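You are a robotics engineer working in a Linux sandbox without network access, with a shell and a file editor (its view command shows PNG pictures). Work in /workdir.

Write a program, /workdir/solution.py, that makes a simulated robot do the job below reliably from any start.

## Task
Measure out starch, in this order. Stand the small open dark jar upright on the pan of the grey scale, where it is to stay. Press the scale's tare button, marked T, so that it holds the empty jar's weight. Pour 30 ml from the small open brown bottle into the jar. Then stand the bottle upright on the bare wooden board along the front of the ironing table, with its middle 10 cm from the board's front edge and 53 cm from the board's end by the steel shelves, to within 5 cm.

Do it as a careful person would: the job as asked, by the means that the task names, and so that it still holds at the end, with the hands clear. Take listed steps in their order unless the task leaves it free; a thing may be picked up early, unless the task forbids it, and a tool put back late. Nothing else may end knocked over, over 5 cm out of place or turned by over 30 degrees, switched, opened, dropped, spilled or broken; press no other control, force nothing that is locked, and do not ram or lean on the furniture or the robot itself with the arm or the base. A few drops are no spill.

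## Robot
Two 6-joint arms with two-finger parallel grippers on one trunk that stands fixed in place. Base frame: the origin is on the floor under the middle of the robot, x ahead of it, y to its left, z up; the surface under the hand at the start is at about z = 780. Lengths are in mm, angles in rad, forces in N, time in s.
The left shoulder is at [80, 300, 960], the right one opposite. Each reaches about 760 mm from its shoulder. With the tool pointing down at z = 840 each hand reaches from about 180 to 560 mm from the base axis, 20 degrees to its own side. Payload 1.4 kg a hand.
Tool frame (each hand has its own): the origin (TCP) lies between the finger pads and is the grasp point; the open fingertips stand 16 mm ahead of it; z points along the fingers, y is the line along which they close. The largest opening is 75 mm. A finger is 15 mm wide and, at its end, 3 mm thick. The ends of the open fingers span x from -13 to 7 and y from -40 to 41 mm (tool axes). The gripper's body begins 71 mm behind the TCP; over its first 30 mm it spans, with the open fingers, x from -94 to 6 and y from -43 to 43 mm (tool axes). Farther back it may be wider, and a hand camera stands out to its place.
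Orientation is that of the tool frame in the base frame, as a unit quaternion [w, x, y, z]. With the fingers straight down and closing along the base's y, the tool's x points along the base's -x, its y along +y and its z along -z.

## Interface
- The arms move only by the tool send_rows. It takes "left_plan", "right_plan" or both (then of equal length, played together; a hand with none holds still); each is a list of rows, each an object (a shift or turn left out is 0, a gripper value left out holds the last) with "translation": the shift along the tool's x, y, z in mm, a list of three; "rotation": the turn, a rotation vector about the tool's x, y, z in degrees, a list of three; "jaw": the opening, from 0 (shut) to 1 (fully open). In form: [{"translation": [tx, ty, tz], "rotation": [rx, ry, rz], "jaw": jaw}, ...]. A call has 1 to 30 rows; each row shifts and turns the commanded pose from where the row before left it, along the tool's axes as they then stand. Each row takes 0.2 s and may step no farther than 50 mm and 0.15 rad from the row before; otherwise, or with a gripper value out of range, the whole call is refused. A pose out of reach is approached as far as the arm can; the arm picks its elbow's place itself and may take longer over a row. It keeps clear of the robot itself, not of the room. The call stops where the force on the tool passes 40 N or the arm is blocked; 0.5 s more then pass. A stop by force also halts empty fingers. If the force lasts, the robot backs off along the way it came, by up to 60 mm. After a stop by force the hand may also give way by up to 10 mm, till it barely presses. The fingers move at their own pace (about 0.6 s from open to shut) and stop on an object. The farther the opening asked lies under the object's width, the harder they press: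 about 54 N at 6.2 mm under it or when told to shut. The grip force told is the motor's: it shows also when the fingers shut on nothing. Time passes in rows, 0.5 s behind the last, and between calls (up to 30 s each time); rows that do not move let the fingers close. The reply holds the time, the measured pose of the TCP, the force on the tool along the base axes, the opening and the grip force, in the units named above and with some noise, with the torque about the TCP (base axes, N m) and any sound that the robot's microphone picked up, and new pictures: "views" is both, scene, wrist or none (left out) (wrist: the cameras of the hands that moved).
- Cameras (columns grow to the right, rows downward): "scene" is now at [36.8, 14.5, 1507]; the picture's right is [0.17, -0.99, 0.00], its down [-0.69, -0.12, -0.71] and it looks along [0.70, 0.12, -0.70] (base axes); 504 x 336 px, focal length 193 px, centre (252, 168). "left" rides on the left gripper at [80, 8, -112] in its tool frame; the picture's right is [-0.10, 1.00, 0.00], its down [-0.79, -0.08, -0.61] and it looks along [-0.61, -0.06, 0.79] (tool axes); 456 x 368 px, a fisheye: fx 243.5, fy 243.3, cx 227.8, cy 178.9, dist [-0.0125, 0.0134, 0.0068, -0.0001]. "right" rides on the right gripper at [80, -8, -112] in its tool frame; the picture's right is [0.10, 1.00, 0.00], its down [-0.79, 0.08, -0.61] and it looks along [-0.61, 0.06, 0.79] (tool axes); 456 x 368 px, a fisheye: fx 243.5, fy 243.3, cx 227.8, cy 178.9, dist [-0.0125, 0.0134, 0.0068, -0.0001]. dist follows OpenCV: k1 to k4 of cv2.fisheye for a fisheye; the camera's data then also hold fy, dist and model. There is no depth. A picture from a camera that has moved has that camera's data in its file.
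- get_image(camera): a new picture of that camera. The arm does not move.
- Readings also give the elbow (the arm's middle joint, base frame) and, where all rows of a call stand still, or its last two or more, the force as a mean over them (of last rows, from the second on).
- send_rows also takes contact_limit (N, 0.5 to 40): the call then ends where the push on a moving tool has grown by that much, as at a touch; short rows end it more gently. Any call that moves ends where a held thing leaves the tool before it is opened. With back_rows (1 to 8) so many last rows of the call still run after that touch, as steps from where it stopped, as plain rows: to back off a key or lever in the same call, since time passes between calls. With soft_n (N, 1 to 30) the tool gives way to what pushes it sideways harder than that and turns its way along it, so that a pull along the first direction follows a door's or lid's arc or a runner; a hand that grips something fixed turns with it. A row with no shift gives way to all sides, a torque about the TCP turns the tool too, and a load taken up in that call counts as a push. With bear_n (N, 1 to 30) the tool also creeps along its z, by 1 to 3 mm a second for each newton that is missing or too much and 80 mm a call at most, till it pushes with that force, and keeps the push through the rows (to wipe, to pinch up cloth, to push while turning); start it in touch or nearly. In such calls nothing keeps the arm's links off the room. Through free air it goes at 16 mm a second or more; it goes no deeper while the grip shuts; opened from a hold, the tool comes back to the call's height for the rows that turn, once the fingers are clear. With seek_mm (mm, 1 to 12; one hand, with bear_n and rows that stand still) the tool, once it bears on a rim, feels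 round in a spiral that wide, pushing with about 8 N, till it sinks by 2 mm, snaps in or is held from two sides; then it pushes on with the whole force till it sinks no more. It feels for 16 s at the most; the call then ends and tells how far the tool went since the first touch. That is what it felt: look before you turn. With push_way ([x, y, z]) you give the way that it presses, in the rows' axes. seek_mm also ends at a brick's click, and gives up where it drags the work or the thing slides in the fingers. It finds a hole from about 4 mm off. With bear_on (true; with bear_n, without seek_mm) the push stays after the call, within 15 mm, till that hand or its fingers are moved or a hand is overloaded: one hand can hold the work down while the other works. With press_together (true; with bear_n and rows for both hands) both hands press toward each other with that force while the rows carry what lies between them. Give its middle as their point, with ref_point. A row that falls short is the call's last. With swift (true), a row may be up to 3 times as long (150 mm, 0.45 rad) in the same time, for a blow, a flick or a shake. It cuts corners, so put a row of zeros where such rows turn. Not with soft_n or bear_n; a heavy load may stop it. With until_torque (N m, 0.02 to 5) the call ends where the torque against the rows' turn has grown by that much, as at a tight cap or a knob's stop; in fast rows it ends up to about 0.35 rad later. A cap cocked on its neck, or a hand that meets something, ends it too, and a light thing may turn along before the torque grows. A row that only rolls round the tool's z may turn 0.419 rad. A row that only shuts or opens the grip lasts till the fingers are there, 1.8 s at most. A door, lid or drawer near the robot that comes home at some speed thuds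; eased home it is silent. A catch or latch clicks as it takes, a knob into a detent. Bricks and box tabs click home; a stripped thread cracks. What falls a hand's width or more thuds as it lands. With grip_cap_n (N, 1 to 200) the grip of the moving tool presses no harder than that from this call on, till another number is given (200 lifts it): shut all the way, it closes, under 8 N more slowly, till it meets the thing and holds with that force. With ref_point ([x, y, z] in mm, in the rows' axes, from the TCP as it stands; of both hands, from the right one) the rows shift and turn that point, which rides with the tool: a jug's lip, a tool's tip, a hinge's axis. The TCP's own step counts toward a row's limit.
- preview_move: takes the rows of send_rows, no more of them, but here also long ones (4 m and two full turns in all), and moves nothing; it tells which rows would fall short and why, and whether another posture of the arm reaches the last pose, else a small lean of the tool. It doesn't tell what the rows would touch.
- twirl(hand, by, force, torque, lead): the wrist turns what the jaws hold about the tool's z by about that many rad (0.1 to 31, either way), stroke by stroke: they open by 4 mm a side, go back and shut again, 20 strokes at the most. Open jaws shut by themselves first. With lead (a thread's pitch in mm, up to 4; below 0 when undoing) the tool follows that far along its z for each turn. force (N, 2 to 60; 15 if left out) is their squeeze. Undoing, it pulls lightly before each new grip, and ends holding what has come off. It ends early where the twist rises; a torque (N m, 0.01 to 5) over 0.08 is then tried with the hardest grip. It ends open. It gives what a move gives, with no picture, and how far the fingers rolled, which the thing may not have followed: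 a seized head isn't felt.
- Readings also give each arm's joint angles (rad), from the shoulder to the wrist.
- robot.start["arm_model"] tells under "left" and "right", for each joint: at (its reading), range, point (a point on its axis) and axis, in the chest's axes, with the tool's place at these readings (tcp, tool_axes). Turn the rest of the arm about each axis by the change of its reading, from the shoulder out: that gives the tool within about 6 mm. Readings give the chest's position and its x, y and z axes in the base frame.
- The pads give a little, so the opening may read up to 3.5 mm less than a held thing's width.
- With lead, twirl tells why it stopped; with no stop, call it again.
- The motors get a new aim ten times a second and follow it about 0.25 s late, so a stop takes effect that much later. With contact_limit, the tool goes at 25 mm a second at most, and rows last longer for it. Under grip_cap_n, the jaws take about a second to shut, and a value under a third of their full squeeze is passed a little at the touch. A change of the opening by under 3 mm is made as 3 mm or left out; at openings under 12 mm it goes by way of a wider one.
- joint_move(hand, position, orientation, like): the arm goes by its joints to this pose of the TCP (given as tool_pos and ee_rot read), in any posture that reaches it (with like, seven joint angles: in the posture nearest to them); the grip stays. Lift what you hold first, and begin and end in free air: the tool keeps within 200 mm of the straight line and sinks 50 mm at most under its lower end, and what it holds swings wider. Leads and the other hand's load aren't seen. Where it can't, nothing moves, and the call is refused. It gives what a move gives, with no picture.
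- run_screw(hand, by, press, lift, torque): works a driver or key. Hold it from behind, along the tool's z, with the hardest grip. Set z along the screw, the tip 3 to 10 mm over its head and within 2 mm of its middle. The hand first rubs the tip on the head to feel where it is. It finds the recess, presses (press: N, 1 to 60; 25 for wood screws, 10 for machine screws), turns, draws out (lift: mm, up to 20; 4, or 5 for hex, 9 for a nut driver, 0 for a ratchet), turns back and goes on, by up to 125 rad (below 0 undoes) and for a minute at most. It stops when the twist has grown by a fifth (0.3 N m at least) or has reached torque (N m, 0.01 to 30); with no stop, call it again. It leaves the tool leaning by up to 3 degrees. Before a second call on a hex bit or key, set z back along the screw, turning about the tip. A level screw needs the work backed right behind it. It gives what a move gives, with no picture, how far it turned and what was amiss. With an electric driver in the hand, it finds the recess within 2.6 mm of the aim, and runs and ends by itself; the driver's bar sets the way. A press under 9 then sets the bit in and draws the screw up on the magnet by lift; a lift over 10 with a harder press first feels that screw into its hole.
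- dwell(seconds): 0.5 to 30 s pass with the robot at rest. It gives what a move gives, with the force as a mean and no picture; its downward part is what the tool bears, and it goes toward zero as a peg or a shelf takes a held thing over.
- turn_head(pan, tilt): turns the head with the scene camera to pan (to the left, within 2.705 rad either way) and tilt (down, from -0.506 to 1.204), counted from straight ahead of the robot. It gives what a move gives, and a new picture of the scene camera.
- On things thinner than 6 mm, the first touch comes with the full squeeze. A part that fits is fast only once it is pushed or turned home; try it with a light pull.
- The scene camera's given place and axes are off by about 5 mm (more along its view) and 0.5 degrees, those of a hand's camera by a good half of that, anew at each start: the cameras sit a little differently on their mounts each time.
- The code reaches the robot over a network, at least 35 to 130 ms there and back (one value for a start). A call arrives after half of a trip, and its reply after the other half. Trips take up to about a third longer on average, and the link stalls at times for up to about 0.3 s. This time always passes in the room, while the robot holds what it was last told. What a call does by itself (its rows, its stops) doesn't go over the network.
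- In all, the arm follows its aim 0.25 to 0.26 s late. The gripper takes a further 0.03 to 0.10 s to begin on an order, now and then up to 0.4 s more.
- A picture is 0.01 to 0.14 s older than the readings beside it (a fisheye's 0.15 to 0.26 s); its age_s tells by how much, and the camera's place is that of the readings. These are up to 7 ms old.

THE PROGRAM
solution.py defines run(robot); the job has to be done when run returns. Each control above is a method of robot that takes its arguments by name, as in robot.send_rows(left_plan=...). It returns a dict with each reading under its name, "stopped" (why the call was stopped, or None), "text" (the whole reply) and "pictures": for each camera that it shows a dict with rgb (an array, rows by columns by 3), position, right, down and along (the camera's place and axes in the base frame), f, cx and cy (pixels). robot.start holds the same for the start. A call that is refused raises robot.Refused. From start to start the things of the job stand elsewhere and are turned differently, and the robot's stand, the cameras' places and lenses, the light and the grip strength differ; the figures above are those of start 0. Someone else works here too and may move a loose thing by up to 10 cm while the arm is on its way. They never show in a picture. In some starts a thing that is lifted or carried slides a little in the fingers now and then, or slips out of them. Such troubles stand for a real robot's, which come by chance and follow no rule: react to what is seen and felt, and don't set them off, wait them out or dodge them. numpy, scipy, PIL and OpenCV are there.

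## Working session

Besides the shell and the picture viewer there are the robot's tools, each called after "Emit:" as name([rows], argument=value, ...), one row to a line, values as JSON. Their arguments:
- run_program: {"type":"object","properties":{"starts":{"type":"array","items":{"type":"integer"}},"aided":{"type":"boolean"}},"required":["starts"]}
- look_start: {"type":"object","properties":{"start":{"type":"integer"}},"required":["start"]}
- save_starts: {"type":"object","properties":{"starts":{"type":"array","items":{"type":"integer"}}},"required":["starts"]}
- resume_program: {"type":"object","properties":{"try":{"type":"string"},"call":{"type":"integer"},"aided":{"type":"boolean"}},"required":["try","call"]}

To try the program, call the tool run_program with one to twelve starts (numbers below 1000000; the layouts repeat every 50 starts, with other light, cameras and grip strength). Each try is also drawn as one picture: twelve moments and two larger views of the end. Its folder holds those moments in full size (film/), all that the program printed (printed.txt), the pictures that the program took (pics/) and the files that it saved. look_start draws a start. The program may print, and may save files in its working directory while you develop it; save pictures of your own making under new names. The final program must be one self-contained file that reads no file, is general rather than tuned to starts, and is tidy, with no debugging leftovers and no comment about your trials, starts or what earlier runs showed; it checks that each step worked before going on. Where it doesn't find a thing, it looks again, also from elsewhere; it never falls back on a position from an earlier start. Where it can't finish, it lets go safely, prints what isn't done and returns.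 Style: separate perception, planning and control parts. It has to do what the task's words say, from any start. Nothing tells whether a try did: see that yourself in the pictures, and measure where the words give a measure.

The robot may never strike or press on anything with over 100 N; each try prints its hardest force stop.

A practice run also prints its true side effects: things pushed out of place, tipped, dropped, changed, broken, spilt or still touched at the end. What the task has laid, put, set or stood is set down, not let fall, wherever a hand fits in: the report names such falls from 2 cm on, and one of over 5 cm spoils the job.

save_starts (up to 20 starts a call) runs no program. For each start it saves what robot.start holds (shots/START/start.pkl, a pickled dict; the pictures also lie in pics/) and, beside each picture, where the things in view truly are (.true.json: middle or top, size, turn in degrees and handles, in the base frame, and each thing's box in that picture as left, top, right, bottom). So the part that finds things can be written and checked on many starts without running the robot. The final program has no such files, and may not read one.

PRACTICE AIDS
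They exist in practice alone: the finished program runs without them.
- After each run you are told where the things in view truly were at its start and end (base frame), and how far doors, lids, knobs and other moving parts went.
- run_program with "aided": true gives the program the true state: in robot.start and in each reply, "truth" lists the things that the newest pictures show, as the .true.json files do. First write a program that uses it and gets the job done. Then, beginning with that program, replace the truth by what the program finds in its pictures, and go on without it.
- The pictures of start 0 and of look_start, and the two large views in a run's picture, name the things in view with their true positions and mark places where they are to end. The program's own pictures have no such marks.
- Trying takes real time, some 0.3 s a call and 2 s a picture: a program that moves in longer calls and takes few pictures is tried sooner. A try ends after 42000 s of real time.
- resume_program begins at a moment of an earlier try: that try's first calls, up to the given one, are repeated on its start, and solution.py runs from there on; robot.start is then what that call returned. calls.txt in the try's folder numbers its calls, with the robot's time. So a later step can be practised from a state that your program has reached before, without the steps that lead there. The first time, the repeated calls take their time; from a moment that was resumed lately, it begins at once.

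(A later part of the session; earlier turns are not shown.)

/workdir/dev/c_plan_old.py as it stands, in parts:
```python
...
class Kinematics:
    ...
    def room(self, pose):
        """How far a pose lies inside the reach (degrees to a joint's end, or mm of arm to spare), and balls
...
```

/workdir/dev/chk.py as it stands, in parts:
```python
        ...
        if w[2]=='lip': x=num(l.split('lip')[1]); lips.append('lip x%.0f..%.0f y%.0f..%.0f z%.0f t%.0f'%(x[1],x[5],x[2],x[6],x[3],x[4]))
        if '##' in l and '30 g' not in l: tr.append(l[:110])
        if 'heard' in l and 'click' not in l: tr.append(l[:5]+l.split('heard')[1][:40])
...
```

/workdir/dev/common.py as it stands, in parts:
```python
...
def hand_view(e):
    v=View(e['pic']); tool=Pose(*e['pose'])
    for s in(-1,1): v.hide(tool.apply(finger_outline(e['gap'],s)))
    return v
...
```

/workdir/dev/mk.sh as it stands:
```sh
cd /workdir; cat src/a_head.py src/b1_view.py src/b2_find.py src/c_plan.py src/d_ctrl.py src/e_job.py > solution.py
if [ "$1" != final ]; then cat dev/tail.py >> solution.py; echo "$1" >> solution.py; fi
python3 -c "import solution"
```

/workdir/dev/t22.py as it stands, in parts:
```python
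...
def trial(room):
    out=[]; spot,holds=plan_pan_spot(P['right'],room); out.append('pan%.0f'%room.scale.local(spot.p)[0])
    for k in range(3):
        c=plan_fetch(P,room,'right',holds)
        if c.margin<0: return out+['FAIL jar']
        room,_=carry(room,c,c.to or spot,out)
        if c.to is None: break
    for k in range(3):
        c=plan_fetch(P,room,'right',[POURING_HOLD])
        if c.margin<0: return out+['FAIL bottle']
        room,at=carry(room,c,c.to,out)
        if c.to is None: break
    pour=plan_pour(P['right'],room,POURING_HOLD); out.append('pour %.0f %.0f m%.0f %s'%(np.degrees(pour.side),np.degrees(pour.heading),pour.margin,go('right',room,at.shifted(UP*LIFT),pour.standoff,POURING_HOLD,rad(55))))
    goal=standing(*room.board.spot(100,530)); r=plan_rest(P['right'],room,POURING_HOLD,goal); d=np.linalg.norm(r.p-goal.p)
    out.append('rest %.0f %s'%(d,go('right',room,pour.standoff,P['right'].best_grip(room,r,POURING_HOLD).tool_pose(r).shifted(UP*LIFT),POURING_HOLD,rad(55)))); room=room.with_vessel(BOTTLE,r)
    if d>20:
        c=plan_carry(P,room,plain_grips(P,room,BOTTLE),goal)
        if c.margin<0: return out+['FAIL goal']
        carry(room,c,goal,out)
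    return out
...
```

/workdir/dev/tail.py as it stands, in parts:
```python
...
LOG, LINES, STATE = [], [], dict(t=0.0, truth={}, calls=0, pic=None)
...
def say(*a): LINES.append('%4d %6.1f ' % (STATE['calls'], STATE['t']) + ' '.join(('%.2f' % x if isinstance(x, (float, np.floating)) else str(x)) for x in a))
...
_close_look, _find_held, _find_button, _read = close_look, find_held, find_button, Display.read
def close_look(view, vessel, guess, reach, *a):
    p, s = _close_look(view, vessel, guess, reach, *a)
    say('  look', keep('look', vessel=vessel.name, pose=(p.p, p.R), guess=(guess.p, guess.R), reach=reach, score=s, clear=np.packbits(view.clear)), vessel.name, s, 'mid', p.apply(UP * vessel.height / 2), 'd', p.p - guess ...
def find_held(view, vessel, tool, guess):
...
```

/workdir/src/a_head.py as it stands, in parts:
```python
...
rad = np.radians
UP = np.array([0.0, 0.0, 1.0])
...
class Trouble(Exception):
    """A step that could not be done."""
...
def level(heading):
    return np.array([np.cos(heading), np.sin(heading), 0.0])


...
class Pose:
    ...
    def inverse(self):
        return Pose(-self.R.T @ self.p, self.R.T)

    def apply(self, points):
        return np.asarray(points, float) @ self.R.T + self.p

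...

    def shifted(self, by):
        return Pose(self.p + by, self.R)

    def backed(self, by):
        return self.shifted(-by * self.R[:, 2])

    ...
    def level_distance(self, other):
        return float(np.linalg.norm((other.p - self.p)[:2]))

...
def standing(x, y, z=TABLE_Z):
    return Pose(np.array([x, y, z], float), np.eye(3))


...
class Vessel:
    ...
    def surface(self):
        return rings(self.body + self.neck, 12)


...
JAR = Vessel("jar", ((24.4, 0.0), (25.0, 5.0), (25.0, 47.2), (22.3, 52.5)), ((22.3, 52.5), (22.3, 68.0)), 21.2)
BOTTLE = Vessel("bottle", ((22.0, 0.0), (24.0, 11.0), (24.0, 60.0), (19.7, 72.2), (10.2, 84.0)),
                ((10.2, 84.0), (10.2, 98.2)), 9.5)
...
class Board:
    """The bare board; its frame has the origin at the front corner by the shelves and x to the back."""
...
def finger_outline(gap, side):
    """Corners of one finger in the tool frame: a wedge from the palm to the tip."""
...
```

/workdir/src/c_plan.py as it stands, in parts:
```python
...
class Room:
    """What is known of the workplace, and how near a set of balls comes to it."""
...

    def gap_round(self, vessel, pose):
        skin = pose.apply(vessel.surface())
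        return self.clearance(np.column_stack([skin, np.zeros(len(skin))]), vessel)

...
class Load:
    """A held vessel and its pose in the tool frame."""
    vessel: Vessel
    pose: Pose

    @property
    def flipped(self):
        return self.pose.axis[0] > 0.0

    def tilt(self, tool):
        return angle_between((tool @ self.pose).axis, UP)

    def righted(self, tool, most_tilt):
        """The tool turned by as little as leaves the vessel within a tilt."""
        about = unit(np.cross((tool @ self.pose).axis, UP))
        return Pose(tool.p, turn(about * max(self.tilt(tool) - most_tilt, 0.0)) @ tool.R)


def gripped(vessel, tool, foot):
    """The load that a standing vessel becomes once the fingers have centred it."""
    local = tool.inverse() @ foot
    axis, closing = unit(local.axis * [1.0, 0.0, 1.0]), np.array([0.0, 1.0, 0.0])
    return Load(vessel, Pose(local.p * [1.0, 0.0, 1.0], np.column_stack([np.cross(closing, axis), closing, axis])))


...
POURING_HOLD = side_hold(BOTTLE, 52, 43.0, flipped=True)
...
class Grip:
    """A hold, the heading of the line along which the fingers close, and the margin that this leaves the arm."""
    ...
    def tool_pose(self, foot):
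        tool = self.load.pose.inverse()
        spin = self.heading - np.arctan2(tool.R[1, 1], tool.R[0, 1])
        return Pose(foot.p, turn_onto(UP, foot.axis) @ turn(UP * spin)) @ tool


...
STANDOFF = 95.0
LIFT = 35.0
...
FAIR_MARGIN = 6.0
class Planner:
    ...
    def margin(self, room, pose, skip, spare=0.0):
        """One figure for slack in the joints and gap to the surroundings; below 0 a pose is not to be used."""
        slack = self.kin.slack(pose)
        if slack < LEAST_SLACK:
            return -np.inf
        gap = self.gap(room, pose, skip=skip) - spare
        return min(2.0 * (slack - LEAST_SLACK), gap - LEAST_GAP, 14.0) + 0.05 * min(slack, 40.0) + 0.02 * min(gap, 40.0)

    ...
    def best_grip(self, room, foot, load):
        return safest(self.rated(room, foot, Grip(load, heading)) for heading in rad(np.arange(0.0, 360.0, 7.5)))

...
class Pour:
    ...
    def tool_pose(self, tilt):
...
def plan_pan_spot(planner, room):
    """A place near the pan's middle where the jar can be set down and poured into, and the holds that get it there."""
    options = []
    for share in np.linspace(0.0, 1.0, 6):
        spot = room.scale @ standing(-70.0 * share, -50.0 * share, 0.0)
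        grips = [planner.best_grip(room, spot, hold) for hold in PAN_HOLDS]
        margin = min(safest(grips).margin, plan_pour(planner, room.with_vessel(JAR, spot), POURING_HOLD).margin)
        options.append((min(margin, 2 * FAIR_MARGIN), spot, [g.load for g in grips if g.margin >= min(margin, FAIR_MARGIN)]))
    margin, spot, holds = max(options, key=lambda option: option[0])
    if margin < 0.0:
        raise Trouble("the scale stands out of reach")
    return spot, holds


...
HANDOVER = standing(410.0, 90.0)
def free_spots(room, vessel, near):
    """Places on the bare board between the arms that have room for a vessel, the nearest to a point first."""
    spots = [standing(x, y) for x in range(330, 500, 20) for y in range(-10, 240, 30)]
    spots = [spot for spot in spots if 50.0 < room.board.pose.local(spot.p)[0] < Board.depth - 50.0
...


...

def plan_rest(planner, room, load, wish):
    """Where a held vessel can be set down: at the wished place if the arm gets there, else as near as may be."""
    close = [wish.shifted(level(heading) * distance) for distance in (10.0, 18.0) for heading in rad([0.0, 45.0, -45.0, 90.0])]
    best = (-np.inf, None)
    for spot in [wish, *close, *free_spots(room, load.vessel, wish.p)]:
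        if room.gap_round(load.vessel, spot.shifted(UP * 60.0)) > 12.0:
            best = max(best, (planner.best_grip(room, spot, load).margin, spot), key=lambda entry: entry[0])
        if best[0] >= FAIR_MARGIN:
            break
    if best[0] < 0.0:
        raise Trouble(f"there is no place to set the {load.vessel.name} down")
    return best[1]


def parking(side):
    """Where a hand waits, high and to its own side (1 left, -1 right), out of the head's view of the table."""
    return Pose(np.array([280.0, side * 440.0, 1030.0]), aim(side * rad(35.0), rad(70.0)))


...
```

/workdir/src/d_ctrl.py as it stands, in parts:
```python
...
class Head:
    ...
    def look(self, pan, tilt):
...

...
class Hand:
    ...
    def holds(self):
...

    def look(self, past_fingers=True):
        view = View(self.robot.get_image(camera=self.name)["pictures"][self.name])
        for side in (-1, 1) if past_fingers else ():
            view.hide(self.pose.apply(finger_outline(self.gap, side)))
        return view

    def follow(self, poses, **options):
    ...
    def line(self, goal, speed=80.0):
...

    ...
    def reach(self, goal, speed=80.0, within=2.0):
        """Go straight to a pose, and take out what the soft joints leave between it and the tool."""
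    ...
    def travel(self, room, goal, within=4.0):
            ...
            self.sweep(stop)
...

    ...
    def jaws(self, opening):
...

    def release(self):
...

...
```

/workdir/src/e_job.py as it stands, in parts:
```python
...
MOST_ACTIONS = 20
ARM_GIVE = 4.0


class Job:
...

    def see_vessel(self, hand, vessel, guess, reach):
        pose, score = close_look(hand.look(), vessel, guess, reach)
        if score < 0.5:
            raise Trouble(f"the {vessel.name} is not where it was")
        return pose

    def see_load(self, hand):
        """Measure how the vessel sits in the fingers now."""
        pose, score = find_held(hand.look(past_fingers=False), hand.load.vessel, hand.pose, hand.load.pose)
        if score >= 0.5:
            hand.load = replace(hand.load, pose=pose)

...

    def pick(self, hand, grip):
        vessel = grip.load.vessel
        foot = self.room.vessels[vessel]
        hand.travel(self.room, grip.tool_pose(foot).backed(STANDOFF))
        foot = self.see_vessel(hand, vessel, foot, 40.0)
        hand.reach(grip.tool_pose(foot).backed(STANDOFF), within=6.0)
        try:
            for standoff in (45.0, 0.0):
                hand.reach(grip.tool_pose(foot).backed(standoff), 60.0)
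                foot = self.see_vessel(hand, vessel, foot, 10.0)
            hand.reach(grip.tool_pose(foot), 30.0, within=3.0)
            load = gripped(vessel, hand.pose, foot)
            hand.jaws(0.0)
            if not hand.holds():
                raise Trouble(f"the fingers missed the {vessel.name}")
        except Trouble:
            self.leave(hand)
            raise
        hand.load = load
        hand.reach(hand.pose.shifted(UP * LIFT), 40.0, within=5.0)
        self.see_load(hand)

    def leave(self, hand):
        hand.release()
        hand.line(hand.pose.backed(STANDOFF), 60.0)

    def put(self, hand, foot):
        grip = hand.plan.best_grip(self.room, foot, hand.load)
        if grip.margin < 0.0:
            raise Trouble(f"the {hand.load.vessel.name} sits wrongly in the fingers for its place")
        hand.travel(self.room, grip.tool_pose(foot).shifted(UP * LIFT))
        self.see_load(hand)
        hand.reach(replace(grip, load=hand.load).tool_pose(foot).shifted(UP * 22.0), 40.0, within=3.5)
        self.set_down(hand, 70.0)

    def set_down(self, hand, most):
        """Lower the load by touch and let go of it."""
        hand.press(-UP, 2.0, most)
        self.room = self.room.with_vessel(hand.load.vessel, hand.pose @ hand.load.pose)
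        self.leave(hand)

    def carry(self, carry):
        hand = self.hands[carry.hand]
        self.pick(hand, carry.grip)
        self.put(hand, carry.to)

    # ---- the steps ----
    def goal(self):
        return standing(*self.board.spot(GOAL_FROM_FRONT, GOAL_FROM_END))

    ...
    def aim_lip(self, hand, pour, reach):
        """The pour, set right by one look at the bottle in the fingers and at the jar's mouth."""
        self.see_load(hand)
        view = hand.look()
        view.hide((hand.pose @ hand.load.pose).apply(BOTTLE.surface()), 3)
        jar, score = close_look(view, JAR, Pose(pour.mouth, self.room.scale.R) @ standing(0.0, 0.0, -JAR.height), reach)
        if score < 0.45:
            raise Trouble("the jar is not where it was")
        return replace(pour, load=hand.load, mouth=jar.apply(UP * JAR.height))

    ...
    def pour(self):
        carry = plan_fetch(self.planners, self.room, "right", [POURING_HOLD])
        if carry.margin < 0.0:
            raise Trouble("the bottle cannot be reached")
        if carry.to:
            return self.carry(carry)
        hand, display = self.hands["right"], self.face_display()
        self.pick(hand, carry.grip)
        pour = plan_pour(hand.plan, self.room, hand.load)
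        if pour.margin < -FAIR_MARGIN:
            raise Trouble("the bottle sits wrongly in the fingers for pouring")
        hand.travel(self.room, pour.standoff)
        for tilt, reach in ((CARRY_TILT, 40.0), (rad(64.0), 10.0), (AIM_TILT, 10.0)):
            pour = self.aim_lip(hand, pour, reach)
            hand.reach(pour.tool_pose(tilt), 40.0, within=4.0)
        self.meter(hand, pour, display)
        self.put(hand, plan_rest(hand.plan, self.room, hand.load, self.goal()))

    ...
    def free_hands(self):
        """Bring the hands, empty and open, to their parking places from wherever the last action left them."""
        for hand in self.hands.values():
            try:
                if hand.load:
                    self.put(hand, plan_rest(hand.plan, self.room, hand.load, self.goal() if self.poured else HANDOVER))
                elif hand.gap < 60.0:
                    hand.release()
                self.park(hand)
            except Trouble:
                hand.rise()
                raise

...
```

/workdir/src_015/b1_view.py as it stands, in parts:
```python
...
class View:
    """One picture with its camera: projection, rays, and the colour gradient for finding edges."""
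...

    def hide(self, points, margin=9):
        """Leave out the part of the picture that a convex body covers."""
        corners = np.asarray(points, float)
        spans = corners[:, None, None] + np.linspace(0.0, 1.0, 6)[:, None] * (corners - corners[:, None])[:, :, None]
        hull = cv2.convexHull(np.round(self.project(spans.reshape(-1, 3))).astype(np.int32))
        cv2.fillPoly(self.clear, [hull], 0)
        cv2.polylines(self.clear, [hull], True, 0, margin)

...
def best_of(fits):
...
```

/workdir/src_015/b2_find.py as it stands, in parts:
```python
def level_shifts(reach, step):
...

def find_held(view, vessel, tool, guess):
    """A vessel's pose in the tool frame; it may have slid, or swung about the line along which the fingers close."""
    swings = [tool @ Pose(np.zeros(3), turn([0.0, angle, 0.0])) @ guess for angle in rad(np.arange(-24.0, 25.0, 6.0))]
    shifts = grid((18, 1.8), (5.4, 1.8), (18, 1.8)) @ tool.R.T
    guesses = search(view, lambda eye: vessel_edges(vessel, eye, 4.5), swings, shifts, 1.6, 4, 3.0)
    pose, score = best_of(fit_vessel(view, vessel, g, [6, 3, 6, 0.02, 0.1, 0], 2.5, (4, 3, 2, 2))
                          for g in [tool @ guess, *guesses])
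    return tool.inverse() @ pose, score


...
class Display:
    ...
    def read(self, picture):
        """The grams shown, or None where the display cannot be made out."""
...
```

```bash
cd /workdir && python3 - <<'EOF'
def sub(path, old, new):
    s=open(path).read(); assert s.count(old)==1,(path,old,s.count(old)); open(path,'w').write(s.replace(old,new))
J='src/e_job.py'; C='src/c_plan.py'; D='src/d_ctrl.py'; A='src/a_head.py'; B='src/b2_find.py'
sub(B,'''def find_held(''','''def find_near(view, vessel, guess, reach):
    """A vessel within a reach of a guess, or None.

    A doubtful sighting is dropped if something more like the vessel stands round about."""
    pose, score = close_look(view, vessel, guess, reach)
    if score < 0.42:
        return None
    if score < 0.6:
        other, rival = best_of(close_look(view, vessel, guess.shifted(shift), 40.0) for shift in level_shifts(70, 70))
        if rival > score + 0.08 and other.level_distance(pose) > 12.0:
            return None
    return pose


def find_held(''')
sub(J,'''    def see_vessel(self, hand, vessel, guess, reach):
        pose, score = close_look(hand.look(), vessel, guess, reach)
        if score < 0.5:
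            raise Trouble(f"the {vessel.name} is not where it was")
        return pose
''','''    def see_vessel(self, hand, vessel, guess, reach):
        pose = find_near(hand.look(), vessel, guess, reach)
        if pose is None:
            raise Trouble(f"the {vessel.name} is not where it was")
        return pose
''')
sub(J,'''        pose, score = find_held(hand.look(past_fingers=False), hand.load.vessel, hand.pose, hand.load.pose)
        if score >= 0.5:
''','''        pose, score = find_held(hand.look(past_hand=False), hand.load.vessel, hand.pose, hand.load.pose)
        if score >= 0.45:
''')
sub(D,'''    def look(self, past_fingers=True):
        view = View(self.robot.get_image(camera=self.name)["pictures"][self.name])
        for side in (-1, 1) if past_fingers else ():
            view.hide(self.pose.apply(finger_outline(self.gap, side)))
        return view
''','''    def look(self, past_hand=True):
        """A view from the hand's camera; past the hand, the fingers and their load are left out of it."""
        view = View(self.robot.get_image(camera=self.name)["pictures"][self.name])
        if past_hand:
            for side in (-1, 1):
                view.hide(self.pose.apply(finger_outline(self.gap, side)), 9)
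            if self.load:
                view.hide((self.pose @ self.load.pose).apply(self.load.vessel.surface()), 3)
        return view
''')
sub('src/b1_view.py','def hide(self, points, margin=9):','def hide(self, points, margin):')
sub(J,'''        view = hand.look()
        view.hide((hand.pose @ hand.load.pose).apply(BOTTLE.surface()), 3)
        jar, score = close_look(view, JAR, Pose(pour.mouth, self.room.scale.R) @ standing(0.0, 0.0, -JAR.height), reach)
        if score < 0.45:
            raise Trouble("the jar is not where it was")
''','''        if not hand.load.secure:
            raise Trouble("the bottle has slid too far in the fingers")
        jar = self.see_vessel(hand, JAR, Pose(pour.mouth, self.room.scale.R) @ standing(0.0, 0.0, -JAR.height), reach)
''')
sub(C,'''    def tilt(self, tool):''','''    @property
    def secure(self):
        """Whether the pads still lie well on the vessel's straight wall."""
        pads = self.pose.inverse().p
        return np.hypot(pads[0], pads[1]) < 15.0 and 20.0 < pads[2] < 62.0

    def tilt(self, tool):''')
s=open(J).read(); a=s.index('    def pick(self'); b=s.index('    def set_down(')
s=s[:a]+'''    def pick(self, hand, grip):
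        """Take a vessel and lift it.

        Where the fingers find it tells how far this arm's readings are off; the room is shifted to suit them.
        Returns that shift."""
        vessel = grip.load.vessel
        seen = self.room.vessels[vessel]
        hand.travel(self.room, grip.tool_pose(seen).backed(STANDOFF))
        foot = self.see_vessel(hand, vessel, seen, 40.0)
        try:
            for standoff, within in ((STANDOFF, 6.0), (45.0, 2.0), (0.0, 2.0)):
                hand.reach(grip.tool_pose(foot).backed(standoff), 60.0, within)
                foot = self.see_vessel(hand, vessel, foot, 10.0)
            hand.reach(grip.tool_pose(foot), 30.0, within=3.0)
            load = gripped(vessel, hand.pose, foot)
            hand.jaws(0.0)
            if not hand.holds():
                raise Trouble(f"the fingers missed the {vessel.name}")
        except Trouble:
            self.leave(hand)
            raise
        drift = np.clip(0.85 * (foot.p - seen.p), -MOST_DRIFT, MOST_DRIFT) * [1.0, 1.0, 0.0]
        self.room, hand.load = self.room.shifted(drift), load
        hand.reach(hand.pose.shifted(UP * LIFT), 40.0, within=5.0)
        self.see_load(hand)
        return drift

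    def leave(self, hand):
        hand.release()
        hand.line(hand.pose.backed(STANDOFF), 60.0)

    def put(self, hand, wish, margin=FAIR_MARGIN):
        """Stand the load at a place, or as near to it as the arm gets with a margin."""
        foot, grip = plan_rest(hand.plan, self.room, hand.load, wish, margin)
        hand.travel(self.room, grip.tool_pose(foot).shifted(UP * LIFT))
        self.see_load(hand)
        hand.reach(replace(grip, load=hand.load).tool_pose(foot).shifted(UP * 22.0), 40.0, within=3.5)
        self.set_down(hand, 70.0)

'''+s[b:]
open(J,'w').write(s)
sub(J,'''        self.pick(hand, carry.grip)
        self.put(hand, carry.to)
''','''        drift = self.pick(hand, carry.grip)
        self.put(hand, carry.to.shifted(drift), 0.0)
''')
sub(J,'standing(*self.board.spot(','standing(*self.room.board.spot(')
sub(J,'self.put(hand, plan_rest(hand.plan, self.room, hand.load, self.goal()))','self.put(hand, self.goal())')
sub(J,'self.put(hand, plan_rest(hand.plan, self.room, hand.load, self.goal() if self.poured else HANDOVER))','self.put(hand, self.goal() if self.poured else HANDOVER)')
sub(J,'ARM_GIVE = 4.0\n','ARM_GIVE, MOST_DRIFT = 4.0, 20.0\n')
sub(C,'''    def gap_round(''','''    def shifted(self, by):
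        vessels = {vessel: pose.shifted(by) for vessel, pose in self.vessels.items()}
        return Room(Board(self.board.pose.shifted(by)), self.scale.shifted(by), vessels)

    def gap_round(''')
sub(C,'standing(-70.0 * share, -50.0 * share, 0.0)','standing(-56.0 * share, -60.0 * share, 0.0)')
s=open(C).read(); a=s.index('def plan_rest('); b=s.index('def parking(')
s=s[:a]+'''def plan_rest(planner, room, load, wish, enough):
    """The place and grip for setting a load down: as wished if that leaves enough margin, else as near as may be."""
    close = [wish.shifted(level(heading) * distance) for distance in (8.0, 16.0) for heading in rad([0.0, 45.0, -45.0, 90.0])]
    best = (None, Grip(load, 0.0))
    for spot in [wish, *close, *free_spots(room, load.vessel, wish.p)]:
        if room.gap_round(load.vessel, spot.shifted(UP * 60.0)) > 12.0:
            best = max(best, (spot, planner.best_grip(room, spot, load)), key=lambda entry: entry[1].margin)
        if best[1].margin >= enough:
            break
    if best[1].margin < 0.0:
        raise Trouble(f"there is no place to set the {load.vessel.name} down")
    return best


'''+s[b:]
open(C,'w').write(s)
sub('dev/common.py','finger_outline(e[\'gap\'],s)))','finger_outline(e[\'gap\'],s)),9)')
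sub('dev/t22.py',"r=plan_rest(P['right'],room,POURING_HOLD,goal)","r=plan_rest(P['right'],room,POURING_HOLD,goal,6.)[0]")
T='dev/tail.py'
sub(T,'''def close_look(view, vessel, guess, reach, *a):
    p, s = _close_look(view, vessel, guess, reach, *a)
''','''_find_near = find_near
def find_near(view, vessel, guess, reach):
    STATE['first'] = True; r = _find_near(view, vessel, guess, reach)
    if STATE.pop('rivals', None): say('    rivals', sorted(STATE.pop('rv'))[-3:], r is not None)
    return r
def close_look(view, vessel, guess, reach, *a):
    p, s = _close_look(view, vessel, guess, reach, *a)
    if not STATE.pop('first', False):
        STATE['rivals'] = True; STATE.setdefault('rv', []).append((round(s, 2), round(p.level_distance(STATE['p'])) if p else -1)); return p, s
    STATE['p'] = p
''')
EOF
sh dev/mk.sh; cd dev; (python3 t22.py 0 > j0.txt & python3 t22.py 1 > j1.txt; wait); cat j0.txt j1.txt | sort -n | cut -c1-200
```

```text
0 pan-22 j:r p39 m17 ->(617,-228) m17 b:l p60 m17 ->(410,80) m17 b:r p52 m16 pour -40 -93 m15 2 rest 16 2 2s
1 pan-22 j:r p52 m16 ->(617,-178) m17 b:l p60 m16 ->(410,80) m17 b:r p52 m16 pour -40 -88 m15 2 rest 8 2 2s
2 pan-22 j:r p52 m17 ->(617,-178) m17 b:l p60 m17 ->(410,80) m17 b:r p52 m16 pour -40 -88 m15 2 rest 8 2 2s
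3 pan-22 j:r p39 m17 ->(617,-228) m17 b:l p60 m17 ->(410,80) m17 b:r p52 m16 pour -40 -93 m15 2 rest 16 2 2s
4 pan-56 j:r p39 m17 ->(666,-259) m17 b:l p60 m17 ->(410,80) m17 b:r p52 m16 pour -50 -96 m11 2 rest 0 2 1s
5 pan-56 j:r p45 m17 ->(616,-209) m17 b:l p60 m17 ->(410,80) m17 b:r p52 m16 pour -40 -91 m15 2 rest 8 2 1s
6 pan-22 j:r p39 m15 ->(617,-178) m17 b:l p60 m17 ->(410,80) m17 b:r p52 m16 pour -40 -88 m15 2 rest 8 2 2s
7 pan-22 j:r p52 m16 ->(603,-157) m17 b:l p60 m16 ->(410,80) m17 b:r p52 m16 pour -40 -85 m15 2 rest 8 2 2s
8 pan-34 j:r p39 m17 ->(604,-139) m17 b:l p60 m17 ->(410,110) m17 b:r p52 m15 pour -40 -84 m15 2 rest 8 2 1s
9 pan-56 j:r p39 m14 ->(666,-208) m17 b:l p60 m17 ->(410,80) m17 b:r p52 m16 pour -50 -91 m11 2 rest 0 2 1s
10 pan0 j:r p52 m17 ->(591,-156) m17 b:l p60 m17 ->(410,80) m17 b:r p52 m16 pour -40 -95 m16 2 rest 71 2 b:l p60 m17 ->(320,120) m17 2s
11 pan-56 j:r p39 m17 ->(665,-210) m17 b:l p60 m17 ->(410,80) m17 b:r p52 m16 pour -50 -92 m11 2 rest 0 2 1s
12 pan0 j:r p39 m17 ->(591,-156) m17 b:l p60 m17 ->(410,80) m17 b:r p52 m16 pour -40 -95 m16 2 rest 71 2 b:l p60 m17 ->(320,120) m17 2s
13 pan-56 j:r p39 m11 ->(630,-211) m17 b:l p60 m17 ->(410,80) m17 b:r p52 m16 pour -50 -111 m12 2 rest 0 2 1s
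14 pan0 j:r p39 m17 ->(571,-150) m17 b:l p60 m16 ->(410,80) m17 b:r p52 m16 pour -40 -94 m16 2 rest 71 2 b:l p60 m17 ->(320,120) m17 2s
15 pan-22 j:r p39 m17 ->(617,-228) m17 b:l p60 m17 ->(410,80) m17 b:r p52 m16 pour -40 -93 m15 2 rest 16 2 2s
16 pan-34 j:l p60 m14 ->(410,110) m17 j:r p52 m17 ->(604,-139) m17 b:l p60 m17 ->(410,110) m17 b:r p52 m15 pour -40 -84 m15 2 rest 8 2 2s
17 pan0 j:r p45 m17 ->(593,-159) m17 b:l p60 m17 ->(410,80) m17 b:r p52 m16 pour -40 -95 m16 2 rest 8 2 2s
18 pan-56 j:r p39 m16 ->(646,-251) m17 b:l p60 m17 ->(410,80) m17 b:r p52 m16 pour -50 -105 m12 2 rest 0 2 1s
19 pan-56 j:l p60 m14 ->(410,80) m17 j:r p39 m17 ->(630,-211) m17 b:l p60 m17 ->(410,80) m17 b:r p52 m16 pour -50 -111 m12 2 rest 0 2 2s
20 pan-56 j:r p39 m17 ->(630,-261) m17 b:l p60 m17 ->(410,80) m17 b:r p52 m16 pour -40 -96 m15 2 rest 0 2 1s
21 pan-11 j:r p52 m7 ->(622,-203) m17 b:l p60 m16 ->(410,80) m17 b:r p52 m16 pour -40 -90 m15 2 rest 16 2 2s
22 pan-56 j:r p39 m17 ->(617,-210) m17 b:l p60 m17 ->(410,80) m17 b:r p52 m16 pour -40 -91 m15 2 rest 8 2 1s
23 pan-56 j:l p60 m17 ->(410,80) m17 j:r p39 m17 ->(615,-209) m17 b:l p60 m17 ->(410,80) m17 b:r p52 m16 pour -40 -91 m15 2 rest 8 2 2s
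24 pan-56 j:r p39 m17 ->(630,-261) m17 b:l p60 m17 ->(410,80) m17 b:r p52 m16 pour -40 -96 m15 2 rest 0 2 1s
25 pan0 j:l p42 m11 ->(410,80) m17 j:r p52 m16 ->(591,-156) m17 b:l p60 m16 ->(410,80) m17 b:r p52 m16 pour -40 -95 m16 2 rest 71 2 b:l p60 m17 ->(320,120) m17 5s
26 pan0 j:r p39 m17 ->(571,-90) m17 b:l p60 m17 ->(390,140) m17 b:r p52 m14 pour -40 -88 m16 2 rest 70 2 b:l p60 m17 ->(320,170) m17 2s
27 pan-56 j:r p39 m17 ->(630,-211) m17 b:l p60 m17 ->(410,80) m17 b:r p52 m16 pour -50 -111 m12 2 rest 0 2 1s
28 pan0 j:r p39 m17 ->(624,-199) m17 b:l p60 m17 ->(410,80) m17 b:r p52 m16 pour -50 -110 m12 2 rest 71 2 b:l p60 m17 ->(320,70) m17 2s
29 pan-22 j:r p39 m17 ->(618,-173) m17 b:l p60 m17 ->(410,80) m17 b:r p52 m16 pour -40 -87 m13 2 rest 8 2 2s
```

Emit:
run_program(starts=[61,63,64,66,69,71,74,75,77,104,121,127])

```text
start 61: the program ran to its end; ended at 277 s after 163 calls; force stops 0; side effects: none; picture: runs/018_start61/film.png
truly, at the start (base frame, mm): small dark jar middle [506.0, 171.0, 814.0], turned 5.0 degrees; laundry scale pan top [704.0, -150.0, 893.0], turned -94.0 degrees; laundry scale tare button middle [538.0, -197.0, 845.0], slid to -0.0 (shut 0.0, open 2.0); brown starch bottle middle [545.0, 266.0, 829.0], turned 17.0 degrees; bare front board top [460.0, 20.0, 780.0], turned -90.0 degrees; small jar's cap middle [690.0, 260.0, 787.0], turned -90.0 degrees; iron rest middle [660.0, 450.0, 793.0], turned -90.0 degrees; laundry scale middle [679.0, -148.0, 997.0], turned -94.0 degrees; starch bottle's cap middle [710.0, 160.0, 787.0], turned -90.0 degrees
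truly, at the end (base frame, mm): small dark jar middle [641.0, -191.0, 924.0], turned -61.0 degrees; laundry scale pan top [704.0, -150.0, 893.0], turned -94.0 degrees; laundry scale tare button middle [538.0, -197.0, 845.0], slid to -0.0 (shut 0.0, open 2.0); brown starch bottle middle [418.0, 133.0, 829.0], turned -41.0 degrees; bare front board top [460.0, 20.0, 780.0], turned -90.0 degrees
truly, parts that move: laundry scale tare button slides from 0 (shut) to 2 (open) mm: -0 at the start, -0 to 2 on the way, -0 at the end
[144 233s] The scale shows 30 g of starch.
[163 277s] Done.

start 63: the program ran to its end; ended at 281 s after 160 calls; force stops 0; side effects: none; picture: runs/018_start63/film.png
truly, at the start (base frame, mm): small dark jar middle [568.0, 149.0, 814.0], turned -174.0 degrees; laundry scale pan top [691.0, -156.0, 893.0], turned -95.0 degrees; laundry scale tare button middle [525.0, -202.0, 845.0], slid to -0.0 (shut 0.0, open 2.0); brown starch bottle middle [440.0, 256.0, 829.0], turned 150.0 degrees; bare front board top [460.0, 20.0, 780.0], turned -90.0 degrees; iron rest middle [660.0, 412.0, 793.0], turned -90.0 degrees; small jar's cap middle [690.0, 222.0, 787.0], turned -90.0 degrees; laundry scale middle [667.0, -153.0, 997.0], turned -95.0 degrees; starch bottle's cap middle [710.0, 122.0, 787.0], turned -90.0 degrees
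truly, at the end (base frame, mm): small dark jar middle [630.0, -200.0, 924.0], turned 104.0 degrees; laundry scale pan top [691.0, -155.0, 893.0], turned -95.0 degrees; laundry scale tare button middle [525.0, -202.0, 845.0], slid to -0.0 (shut 0.0, open 2.0); brown starch bottle middle [417.0, 124.0, 829.0], turned 127.0 degrees; bare front board top [460.0, 20.0, 780.0], turned -90.0 degrees; iron rest middle [660.0, 412.0, 793.0], turned -90.0 degrees
truly, parts that move: laundry scale tare button slides from 0 (shut) to 2 (open) mm: -0 at the start, -0 to 2 on the way, -0 at the end
[143 241s] The scale shows 30 g of starch.
[160 281s] Done.

start 64: the program ran to its end; ended at 316 s after 178 calls; force stops 0; side effects: none; picture: runs/018_start64/film.png
truly, at the start (base frame, mm): small dark jar middle [461.0, 148.0, 814.0], turned 128.0 degrees; laundry scale pan top [591.0, -156.0, 893.0], turned -95.0 degrees; laundry scale tare button middle [425.0, -202.0, 845.0], slid to -0.0 (shut 0.0, open 2.0); brown starch bottle middle [288.0, 368.0, 829.0], turned -95.0 degrees; bare front board top [360.0, 20.0, 780.0], turned -90.0 degrees; iron rest middle [560.0, 406.0, 793.0], turned -90.0 degrees; small jar's cap middle [590.0, 216.0, 787.0], turned -90.0 degrees; laundry scale middle [567.0, -153.0, 997.0], turned -95.0 degrees; starch bottle's cap middle [610.0, 116.0, 787.0], turned -90.0 degrees; iron's heat dial middle [601.0, -695.0, 838.0], turned to 0.0 degrees (shut 0.0, open 270.0); green scarf middle [804.0, -130.0, 834.0], its own corners [[723.0, 50.0, 819.0], [696.0, -315.0, 809.0], [713.0, -302.0, 817.0], [728.0, 46.0, 825.0]], 22% lying open; maroon wrap middle [810.0, -131.0, 851.0], its own corners [[725.0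, 50.0, 832.0], [720.0, -309.0, 832.0], [716.0, -308.0, 834.0], [733.0, 47.0, 844.0]], 23% lying open
truly, at the end (base frame, mm): small dark jar middle [597.0, -152.0, 927.0], turned 91.0 degrees; laundry scale pan top [591.0, -155.0, 893.0], turned -95.0 degrees; laundry scale tare button middle [425.0, -202.0, 845.0], slid to -0.0 (shut 0.0, open 2.0); brown starch bottle middle [327.0, 114.0, 829.0], turned 99.0 degrees; bare front board top [360.0, 20.0, 780.0], turned -90.0 degrees; iron rest middle [560.0, 406.0, 793.0], turned -90.0 degrees; small jar's cap middle [590.0, 216.0, 787.0], turned -90.0 degrees; laundry scale middle [567.0, -153.0, 997.0], turned -95.0 degrees
truly, parts that move: laundry scale tare button slides from 0 (shut) to 2 (open) mm: -0 at the start, -0 to 2 on the way, -0 at the end; iron's heat dial turns from 0 (shut) to 270 (open) degrees: 0 at the start, 0 to 0 on the way, 0 at the end
[142 236s] The scale shows 30 g of starch.
[178 316s] Done.

start 66: the program ran to its end; ended at 315 s after 179 calls; force stops 0; side effects: none; picture: runs/018_start66/film.png
truly, at the start (base frame, mm): small dark jar middle [502.0, 132.0, 814.0], turned -110.0 degrees; laundry scale pan top [636.0, -74.0, 894.0], turned -94.0 degrees; laundry scale tare button middle [470.0, -122.0, 845.0], slid to -0.0 (shut 0.0, open 2.0); brown starch bottle middle [334.0, 401.0, 829.0], turned 120.0 degrees; bare front board top [410.0, 70.0, 780.0], turned -90.0 degrees; iron rest middle [610.0, 365.0, 793.0], turned -90.0 degrees; small jar's cap middle [640.0, 175.0, 787.0], turned -90.0 degrees; laundry scale middle [611.0, -72.0, 997.0], turned -94.0 degrees; iron's heat dial middle [651.0, -645.0, 838.0], turned to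 0.0 degrees (shut 0.0, open 270.0); iron middle [661.0, -634.0, 840.0], turned 50.0 degrees
truly, at the end (base frame, mm): small dark jar middle [586.0, -115.0, 925.0], turned -85.0 degrees; laundry scale pan top [636.0, -74.0, 893.0], turned -94.0 degrees; laundry scale tare button middle [470.0, -122.0, 845.0], slid to -0.0 (shut 0.0, open 2.0); brown starch bottle middle [379.0, 170.0, 829.0], turned 38.0 degrees; bare front board top [410.0, 70.0, 780.0], turned -90.0 degrees; iron rest middle [610.0, 365.0, 793.0], turned -90.0 degrees
truly, parts that move: laundry scale tare button slides from 0 (shut) to 2 (open) mm: -0 at the start, -0 to 2 on the way, -0 at the end; iron's heat dial turns from 0 (shut) to 270 (open) degrees: 0 at the start, 0 to 0 on the way, 0 at the end
[164 275s] The scale shows 30 g of starch.
[179 315s] Done.

start 69: the program ran to its end; ended at 302 s after 174 calls; force stops 0; side effects: none; picture: runs/018_start69/film.png
truly, at the start (base frame, mm): small dark jar middle [540.0, 183.0, 814.0], turned 99.0 degrees; laundry scale pan top [691.0, -156.0, 893.0], turned -95.0 degrees; laundry scale tare button middle [525.0, -202.0, 845.0], slid to -0.0 (shut 0.0, open 2.0); brown starch bottle middle [523.0, 108.0, 829.0], turned 60.0 degrees; bare front board top [460.0, 20.0, 780.0], turned -90.0 degrees; small jar's cap middle [690.0, 279.0, 787.0], turned -90.0 degrees; laundry scale middle [667.0, -153.0, 997.0], turned -95.0 degrees; iron rest middle [660.0, 469.0, 793.0], turned -90.0 degrees; starch bottle's cap middle [710.0, 179.0, 787.0], turned -90.0 degrees
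truly, at the end (base frame, mm): small dark jar middle [639.0, -200.0, 924.0], turned 31.0 degrees; laundry scale pan top [691.0, -155.0, 893.0], turned -95.0 degrees; laundry scale tare button middle [525.0, -202.0, 845.0], slid to -0.0 (shut 0.0, open 2.0); brown starch bottle middle [420.0, 122.0, 829.0], turned 55.0 degrees; bare front board top [460.0, 20.0, 780.0], turned -90.0 degrees
truly, parts that move: laundry scale tare button slides from 0 (shut) to 2 (open) mm: -0 at the start, -0 to 2 on the way, -0 at the end
[160 265s] The scale shows 30 g of starch.
[174 302s] Done.

start 71: the program ran to its end; ended at 242 s after 141 calls; force stops 0; side effects: none; picture: runs/018_start71/film.png
truly, at the start (base frame, mm): small dark jar middle [417.0, -51.0, 814.0], turned 162.0 degrees; laundry scale pan top [641.0, -206.0, 893.0], turned -95.0 degrees; laundry scale tare button middle [475.0, -252.0, 845.0], slid to -0.0 (shut 0.0, open 2.0); brown starch bottle middle [316.0, 214.0, 829.0], turned 38.0 degrees; bare front board top [410.0, -30.0, 780.0], turned -90.0 degrees; iron rest middle [610.0, 356.0, 793.0], turned -90.0 degrees; laundry scale middle [617.0, -203.0, 997.0], turned -95.0 degrees; small jar's cap middle [640.0, 166.0, 787.0], turned -90.0 degrees; starch bottle's cap middle [660.0, 66.0, 787.0], turned -90.0 degrees
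truly, at the end (base frame, mm): small dark jar middle [615.0, -233.0, 926.0], turned 167.0 degrees; laundry scale pan top [641.0, -205.0, 893.0], turned -95.0 degrees; laundry scale tare button middle [475.0, -252.0, 845.0], slid to -0.0 (shut 0.0, open 2.0); brown starch bottle middle [377.0, 80.0, 829.0], turned 22.0 degrees; bare front board top [410.0, -30.0, 780.0], turned -90.0 degrees; iron rest middle [610.0, 356.0, 793.0], turned -90.0 degrees
truly, parts that move: laundry scale tare button slides from 0 (shut) to 2 (open) mm: -0 at the start, -0 to 2 on the way, -0 at the end
[126 206s] The scale shows 30 g of starch.
[141 242s] Done.

start 74: the program ran to its end; ended at 262 s after 157 calls; force stops 0; side effects: none; picture: runs/018_start74/film.png
truly, at the start (base frame, mm): small dark jar middle [498.0, 114.0, 814.0], turned -72.0 degrees; laundry scale pan top [691.0, -206.0, 893.0], turned -95.0 degrees; laundry scale tare button middle [525.0, -252.0, 845.0], slid to -0.0 (shut 0.0, open 2.0); brown starch bottle middle [472.0, 316.0, 829.0], turned -149.0 degrees; bare front board top [460.0, -30.0, 780.0], turned -90.0 degrees; iron rest middle [660.0, 311.0, 793.0], turned -90.0 degrees; laundry scale middle [667.0, -203.0, 997.0], turned -95.0 degrees; small jar's cap middle [690.0, 121.0, 787.0], turned -90.0 degrees; starch bottle's cap middle [710.0, 21.0, 787.0], turned -90.0 degrees
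truly, at the end (base frame, mm): small dark jar middle [639.0, -262.0, 925.0], turned -116.0 degrees; laundry scale pan top [691.0, -205.0, 893.0], turned -95.0 degrees; laundry scale tare button middle [525.0, -252.0, 845.0], slid to -0.0 (shut 0.0, open 2.0); brown starch bottle middle [418.0, 74.0, 829.0], turned -180.0 degrees; bare front board top [460.0, -30.0, 780.0], turned -90.0 degrees
truly, parts that move: laundry scale tare button slides from 0 (shut) to 2 (open) mm: -0 at the start, -0 to 2 on the way, -0 at the end
[139 222s] The scale shows 30 g of starch.
[157 262s] Done.

start 75: the program ran to its end; ended at 358 s after 202 calls; force stops 0; side effects: none; picture: runs/018_start75/film.png
truly, at the start (base frame, mm): small dark jar middle [466.0, 60.0, 814.0], turned -19.0 degrees; laundry scale pan top [623.0, -149.0, 896.0], turned -91.0 degrees; laundry scale tare button middle [461.0, -206.0, 845.0], slid to -0.0 (shut 0.0, open 2.0); brown starch bottle middle [310.0, 228.0, 829.0], turned 127.0 degrees; bare front board top [360.0, 20.0, 780.0], turned -90.0 degrees; iron rest middle [560.0, 361.0, 793.0], turned -90.0 degrees; small jar's cap middle [590.0, 171.0, 787.0], turned -90.0 degrees; laundry scale middle [596.0, -148.0, 1000.0], turned -91.0 degrees; starch bottle's cap middle [610.0, 71.0, 787.0], turned -90.0 degrees; iron's heat dial middle [601.0, -695.0, 838.0], turned to 0.0 degrees (shut 0.0, open 270.0)
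truly, at the end (base frame, mm): small dark jar middle [586.0, -152.0, 928.0], turned 10.0 degrees; laundry scale pan top [623.0, -149.0, 896.0], turned -91.0 degrees; laundry scale tare button middle [461.0, -206.0, 845.0], slid to -0.0 (shut 0.0, open 2.0); brown starch bottle middle [324.0, 121.0, 829.0], turned 112.0 degrees; bare front board top [360.0, 20.0, 780.0], turned -90.0 degrees; iron rest middle [560.0, 361.0, 793.0], turned -90.0 degrees
truly, parts that move: laundry scale tare button slides from 0 (shut) to 2 (open) mm: -0 at the start, -0 to 2 on the way, -0 at the end; iron's heat dial turns from 0 (shut) to 270 (open) degrees: 0 at the start, 0 to 0 on the way, 0 at the end
[161 274s] The scale shows 30 g of starch.
[202 358s] Done.

start 77: the program ran to its end; ended at 278 s after 159 calls; force stops 0; side effects: none; picture: runs/018_start77/film.png
truly, at the start (base frame, mm): small dark jar middle [485.0, 190.0, 814.0], turned -76.0 degrees; laundry scale pan top [721.0, -150.0, 896.0], turned -91.0 degrees; laundry scale tare button middle [559.0, -206.0, 845.0], slid to -0.0 (shut 0.0, open 2.0); brown starch bottle middle [420.0, 381.0, 829.0], turned 47.0 degrees; bare front board top [460.0, 20.0, 780.0], turned -90.0 degrees; iron rest middle [660.0, 368.0, 793.0], turned -90.0 degrees; small jar's cap middle [690.0, 178.0, 787.0], turned -90.0 degrees; laundry scale middle [694.0, -150.0, 1000.0], turned -91.0 degrees
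truly, at the end (base frame, mm): small dark jar middle [666.0, -202.0, 927.0], turned -114.0 degrees; laundry scale pan top [721.0, -150.0, 896.0], turned -91.0 degrees; laundry scale tare button middle [559.0, -206.0, 845.0], slid to -0.0 (shut 0.0, open 2.0); brown starch bottle middle [417.0, 125.0, 829.0], turned 81.0 degrees; bare front board top [460.0, 20.0, 780.0], turned -90.0 degrees
truly, parts that move: laundry scale tare button slides from 0 (shut) to 2 (open) mm: -0 at the start, -0 to 2 on the way, -0 at the end
[141 235s] The scale shows 30 g of starch.
[159 278s] Done.

start 104: the program ran to its end; ended at 258 s after 155 calls; force stops 0; side effects: none; picture: runs/018_start104/film.png
truly, at the start (base frame, mm): small dark jar middle [444.0, 71.0, 814.0], turned -119.0 degrees; laundry scale pan top [688.0, -196.0, 895.0], turned -94.0 degrees; laundry scale tare button middle [523.0, -245.0, 845.0], slid to -0.0 (shut 0.0, open 2.0); brown starch bottle middle [412.0, 273.0, 829.0], turned -175.0 degrees; bare front board top [460.0, -30.0, 780.0], turned -90.0 degrees; laundry scale middle [662.0, -194.0, 998.0], turned -94.0 degrees; iron rest middle [660.0, 406.0, 793.0], turned -90.0 degrees; small jar's cap middle [690.0, 216.0, 787.0], turned -90.0 degrees
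truly, at the end (base frame, mm): small dark jar middle [632.0, -249.0, 926.0], turned -142.0 degrees; laundry scale pan top [688.0, -196.0, 895.0], turned -94.0 degrees; laundry scale tare button middle [523.0, -245.0, 845.0], slid to -0.0 (shut 0.0, open 2.0); brown starch bottle middle [410.0, 77.0, 829.0], turned 157.0 degrees; bare front board top [460.0, -30.0, 780.0], turned -90.0 degrees
truly, parts that move: laundry scale tare button slides from 0 (shut) to 2 (open) mm: -0 at the start, -0 to 2 on the way, -0 at the end
[140 221s] The scale shows 30 g of starch.
[155 258s] Done.

start 121: the program ran to its end; ended at 257 s after 151 calls; force stops 0; side effects: none; picture: runs/018_start121/film.png
truly, at the start (base frame, mm): small dark jar middle [417.0, -51.0, 814.0], turned 162.0 degrees; laundry scale pan top [641.0, -206.0, 893.0], turned -95.0 degrees; laundry scale tare button middle [475.0, -252.0, 845.0], slid to -0.0 (shut 0.0, open 2.0); brown starch bottle middle [316.0, 214.0, 829.0], turned 38.0 degrees; bare front board top [410.0, -30.0, 780.0], turned -90.0 degrees; iron rest middle [610.0, 356.0, 793.0], turned -90.0 degrees; laundry scale middle [617.0, -203.0, 997.0], turned -95.0 degrees; small jar's cap middle [640.0, 166.0, 787.0], turned -90.0 degrees; starch bottle's cap middle [660.0, 66.0, 787.0], turned -90.0 degrees
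truly, at the end (base frame, mm): small dark jar middle [609.0, -239.0, 925.0], turned 165.0 degrees; laundry scale pan top [641.0, -205.0, 893.0], turned -95.0 degrees; laundry scale tare button middle [475.0, -252.0, 845.0], slid to -0.0 (shut 0.0, open 2.0); brown starch bottle middle [365.0, 79.0, 829.0], turned 70.0 degrees; bare front board top [410.0, -30.0, 780.0], turned -90.0 degrees; iron rest middle [610.0, 356.0, 793.0], turned -90.0 degrees
truly, parts that move: laundry scale tare button slides from 0 (shut) to 2 (open) mm: -0 at the start, -0 to 2 on the way, -0 at the end
[137 219s] The scale shows 30 g of starch.
[151 257s] Done.

start 127: the program ran to its end; ended at 259 s after 148 calls; force stops 0; side effects: none; picture: runs/018_start127/film.png
truly, at the start (base frame, mm): small dark jar middle [485.0, 190.0, 814.0], turned -76.0 degrees; laundry scale pan top [691.0, -156.0, 893.0], turned -95.0 degrees; laundry scale tare button middle [525.0, -202.0, 845.0], slid to -0.0 (shut 0.0, open 2.0); brown starch bottle middle [420.0, 381.0, 829.0], turned 47.0 degrees; bare front board top [460.0, 20.0, 780.0], turned -90.0 degrees; iron rest middle [660.0, 368.0, 793.0], turned -90.0 degrees; laundry scale middle [667.0, -153.0, 997.0], turned -95.0 degrees; small jar's cap middle [690.0, 178.0, 787.0], turned -90.0 degrees; starch bottle's cap middle [710.0, 78.0, 787.0], turned -90.0 degrees
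truly, at the end (base frame, mm): small dark jar middle [642.0, -206.0, 925.0], turned -153.0 degrees; laundry scale pan top [691.0, -155.0, 893.0], turned -95.0 degrees; laundry scale tare button middle [525.0, -202.0, 845.0], slid to -0.0 (shut 0.0, open 2.0); brown starch bottle middle [417.0, 130.0, 829.0], turned 9.0 degrees; bare front board top [460.0, 20.0, 780.0], turned -90.0 degrees
truly, parts that move: laundry scale tare button slides from 0 (shut) to 2 (open) mm: -0 at the start, -0 to 2 on the way, -0 at the end
[133 222s] The scale shows 30 g of starch.
[148 259s] Done.
```

```bash
cd /workdir && cp -r src src_018 && cd dev && sed -i "s/and '30 g' not in l/and '30 g' not in l and 'Done.' not in l/" chk.py && python3 chk.py 018 | cut -c1-190; grep -h -B1 rivals ../runs/018_*/log.txt | grep -v '^--' | cut -c1-110 | paste - - | awk '{$1=$1};1' | cut -c1-60,100-220
```

```text
018_start61 look 0.61 held 0.61 butt 0.73 disp 0.03 nb 2 dmax 20 slide [3. 1. 3. 3.] m16 m17 m15 lip x-9..-7 y-1..2 z11 t92
018_start63 look 0.58 held 0.60 butt 0.66 disp 0.02 nb 2 dmax 13 slide [3. 0. 5. 4.] m10 m17 m16 lip x-9..-8 y-0..1 z11 t96
018_start64 look 0.61 held 0.63 butt 0.71 disp 0.03 nb 2 dmax 14 slide [2. 1. 3. 3.] m17 m16 m15 m17 lip x-9..-8 y-1..1 z10 t92
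018_start66 look 0.57 held 0.61 butt 0.73 disp 0.03 nb 2 dmax 19 slide [4. 2. 3. 5.] m11 m17 m17 m15 lip x-9..-7 y-1..1 z11 t94
018_start69 look 0.62 held 0.64 butt 0.72 disp 0.04 nb 2 dmax 10 slide [3. 1. 2. 3.] m13 m17 m17 m16 lip x-9..-8 y-0..1 z11 t92
018_start71 look 0.59 held 0.62 butt 0.67 disp 0.03 nb 2 dmax 16 slide [2. 1. 2. 2.] m16 m17 m16 lip x-9..-7 y-1..2 z10 t93
018_start74 look 0.57 held 0.57 butt 0.70 disp 0.02 nb 2 dmax 13 slide [4. 1. 6. 6.] m17 m17 m15 lip x-9..-7 y-1..1 z12 t91
018_start75 look 0.57 held 0.62 butt 0.75 disp 0.03 nb 2 dmax 29 slide [2. 2. 2. 2.] m12 m17 m16 m16 m17 lip x-9..-7 y-1..1 z10 t95
018_start77 look 0.58 held 0.57 butt 0.69 disp 0.03 nb 2 dmax 20 slide [1. 1. 2. 3.] m17 m17 m16 lip x-9..-7 y-1..1 z10 t91
018_start104 look 0.62 held 0.66 butt 0.68 disp 0.03 nb 2 dmax 22 slide [2. 1. 2. 2.] m17 m17 m16 lip x-9..-7 y-1..1 z11 t94
018_start121 look 0.60 held 0.64 butt 0.68 disp 0.03 nb 2 dmax 12 slide [2. 2. 3. 2.] m16 m17 m16 lip x-9..-7 y-1..2 z10 t90
018_start127 look 0.55 held 0.65 butt 0.72 disp 0.04 nb 2 dmax 15 slide [3. 1. 2. 5.] m16 m17 m15 lip x-9..-7 y-1..1 z10 t91
90 170.1 look #19 bottle 0.55 mid [417.2 60.2 830.9] d [-4.7s [(0.27, 100), (0.27, 128), (0.55, 0)] True
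90 174.2 look #20 bottle 0.58 mid [414.3 81.9 827.5] d [1.2 ls [(0.27, 139), (0.37, 132), (0.58, 0)] True
95 182.1 look #21 bottle 0.59 mid [414.2 82.3 829.8] d [-0.3als [(0.27, 142), (0.3, 110), (0.59, 0)] True
113 214.0 look #26 bottle 0.58 mid [389.3 79.4 825.1] d [ -4 rivals [(0.32, 131), (0.33, 84), (0.58, 0)] True
115 218.8 look #27 bottle 0.57 mid [387.2 81.4 828.6] d [-2.ivals [(0.27, 120), (0.33, 105), (0.57, 0)] True
77 148.8 look #19 bottle 0.59 mid [416.9 79.9 826.7] d [ 2.5als [(0.24, 73), (0.26, 123), (0.59, 0)] True
90 164.5 look #19 bottle 0.57 mid [404.4 90.5 828.7] d [ 1. s [(0.28, 109), (0.28, 113), (0.57, 0)] True
140 247.3 look #38 jar 0.57 mid [ 583.5 -145.1 940. ] d [0.9als [(0.28, 129), (0.33, 54), (0.57, 0)] True
88 172.5 look #19 bottle 0.58 mid [415.2 66.1 823.6] d [ 4.7als [(0.27, 115), (0.27, 124), (0.58, 0)] True
```

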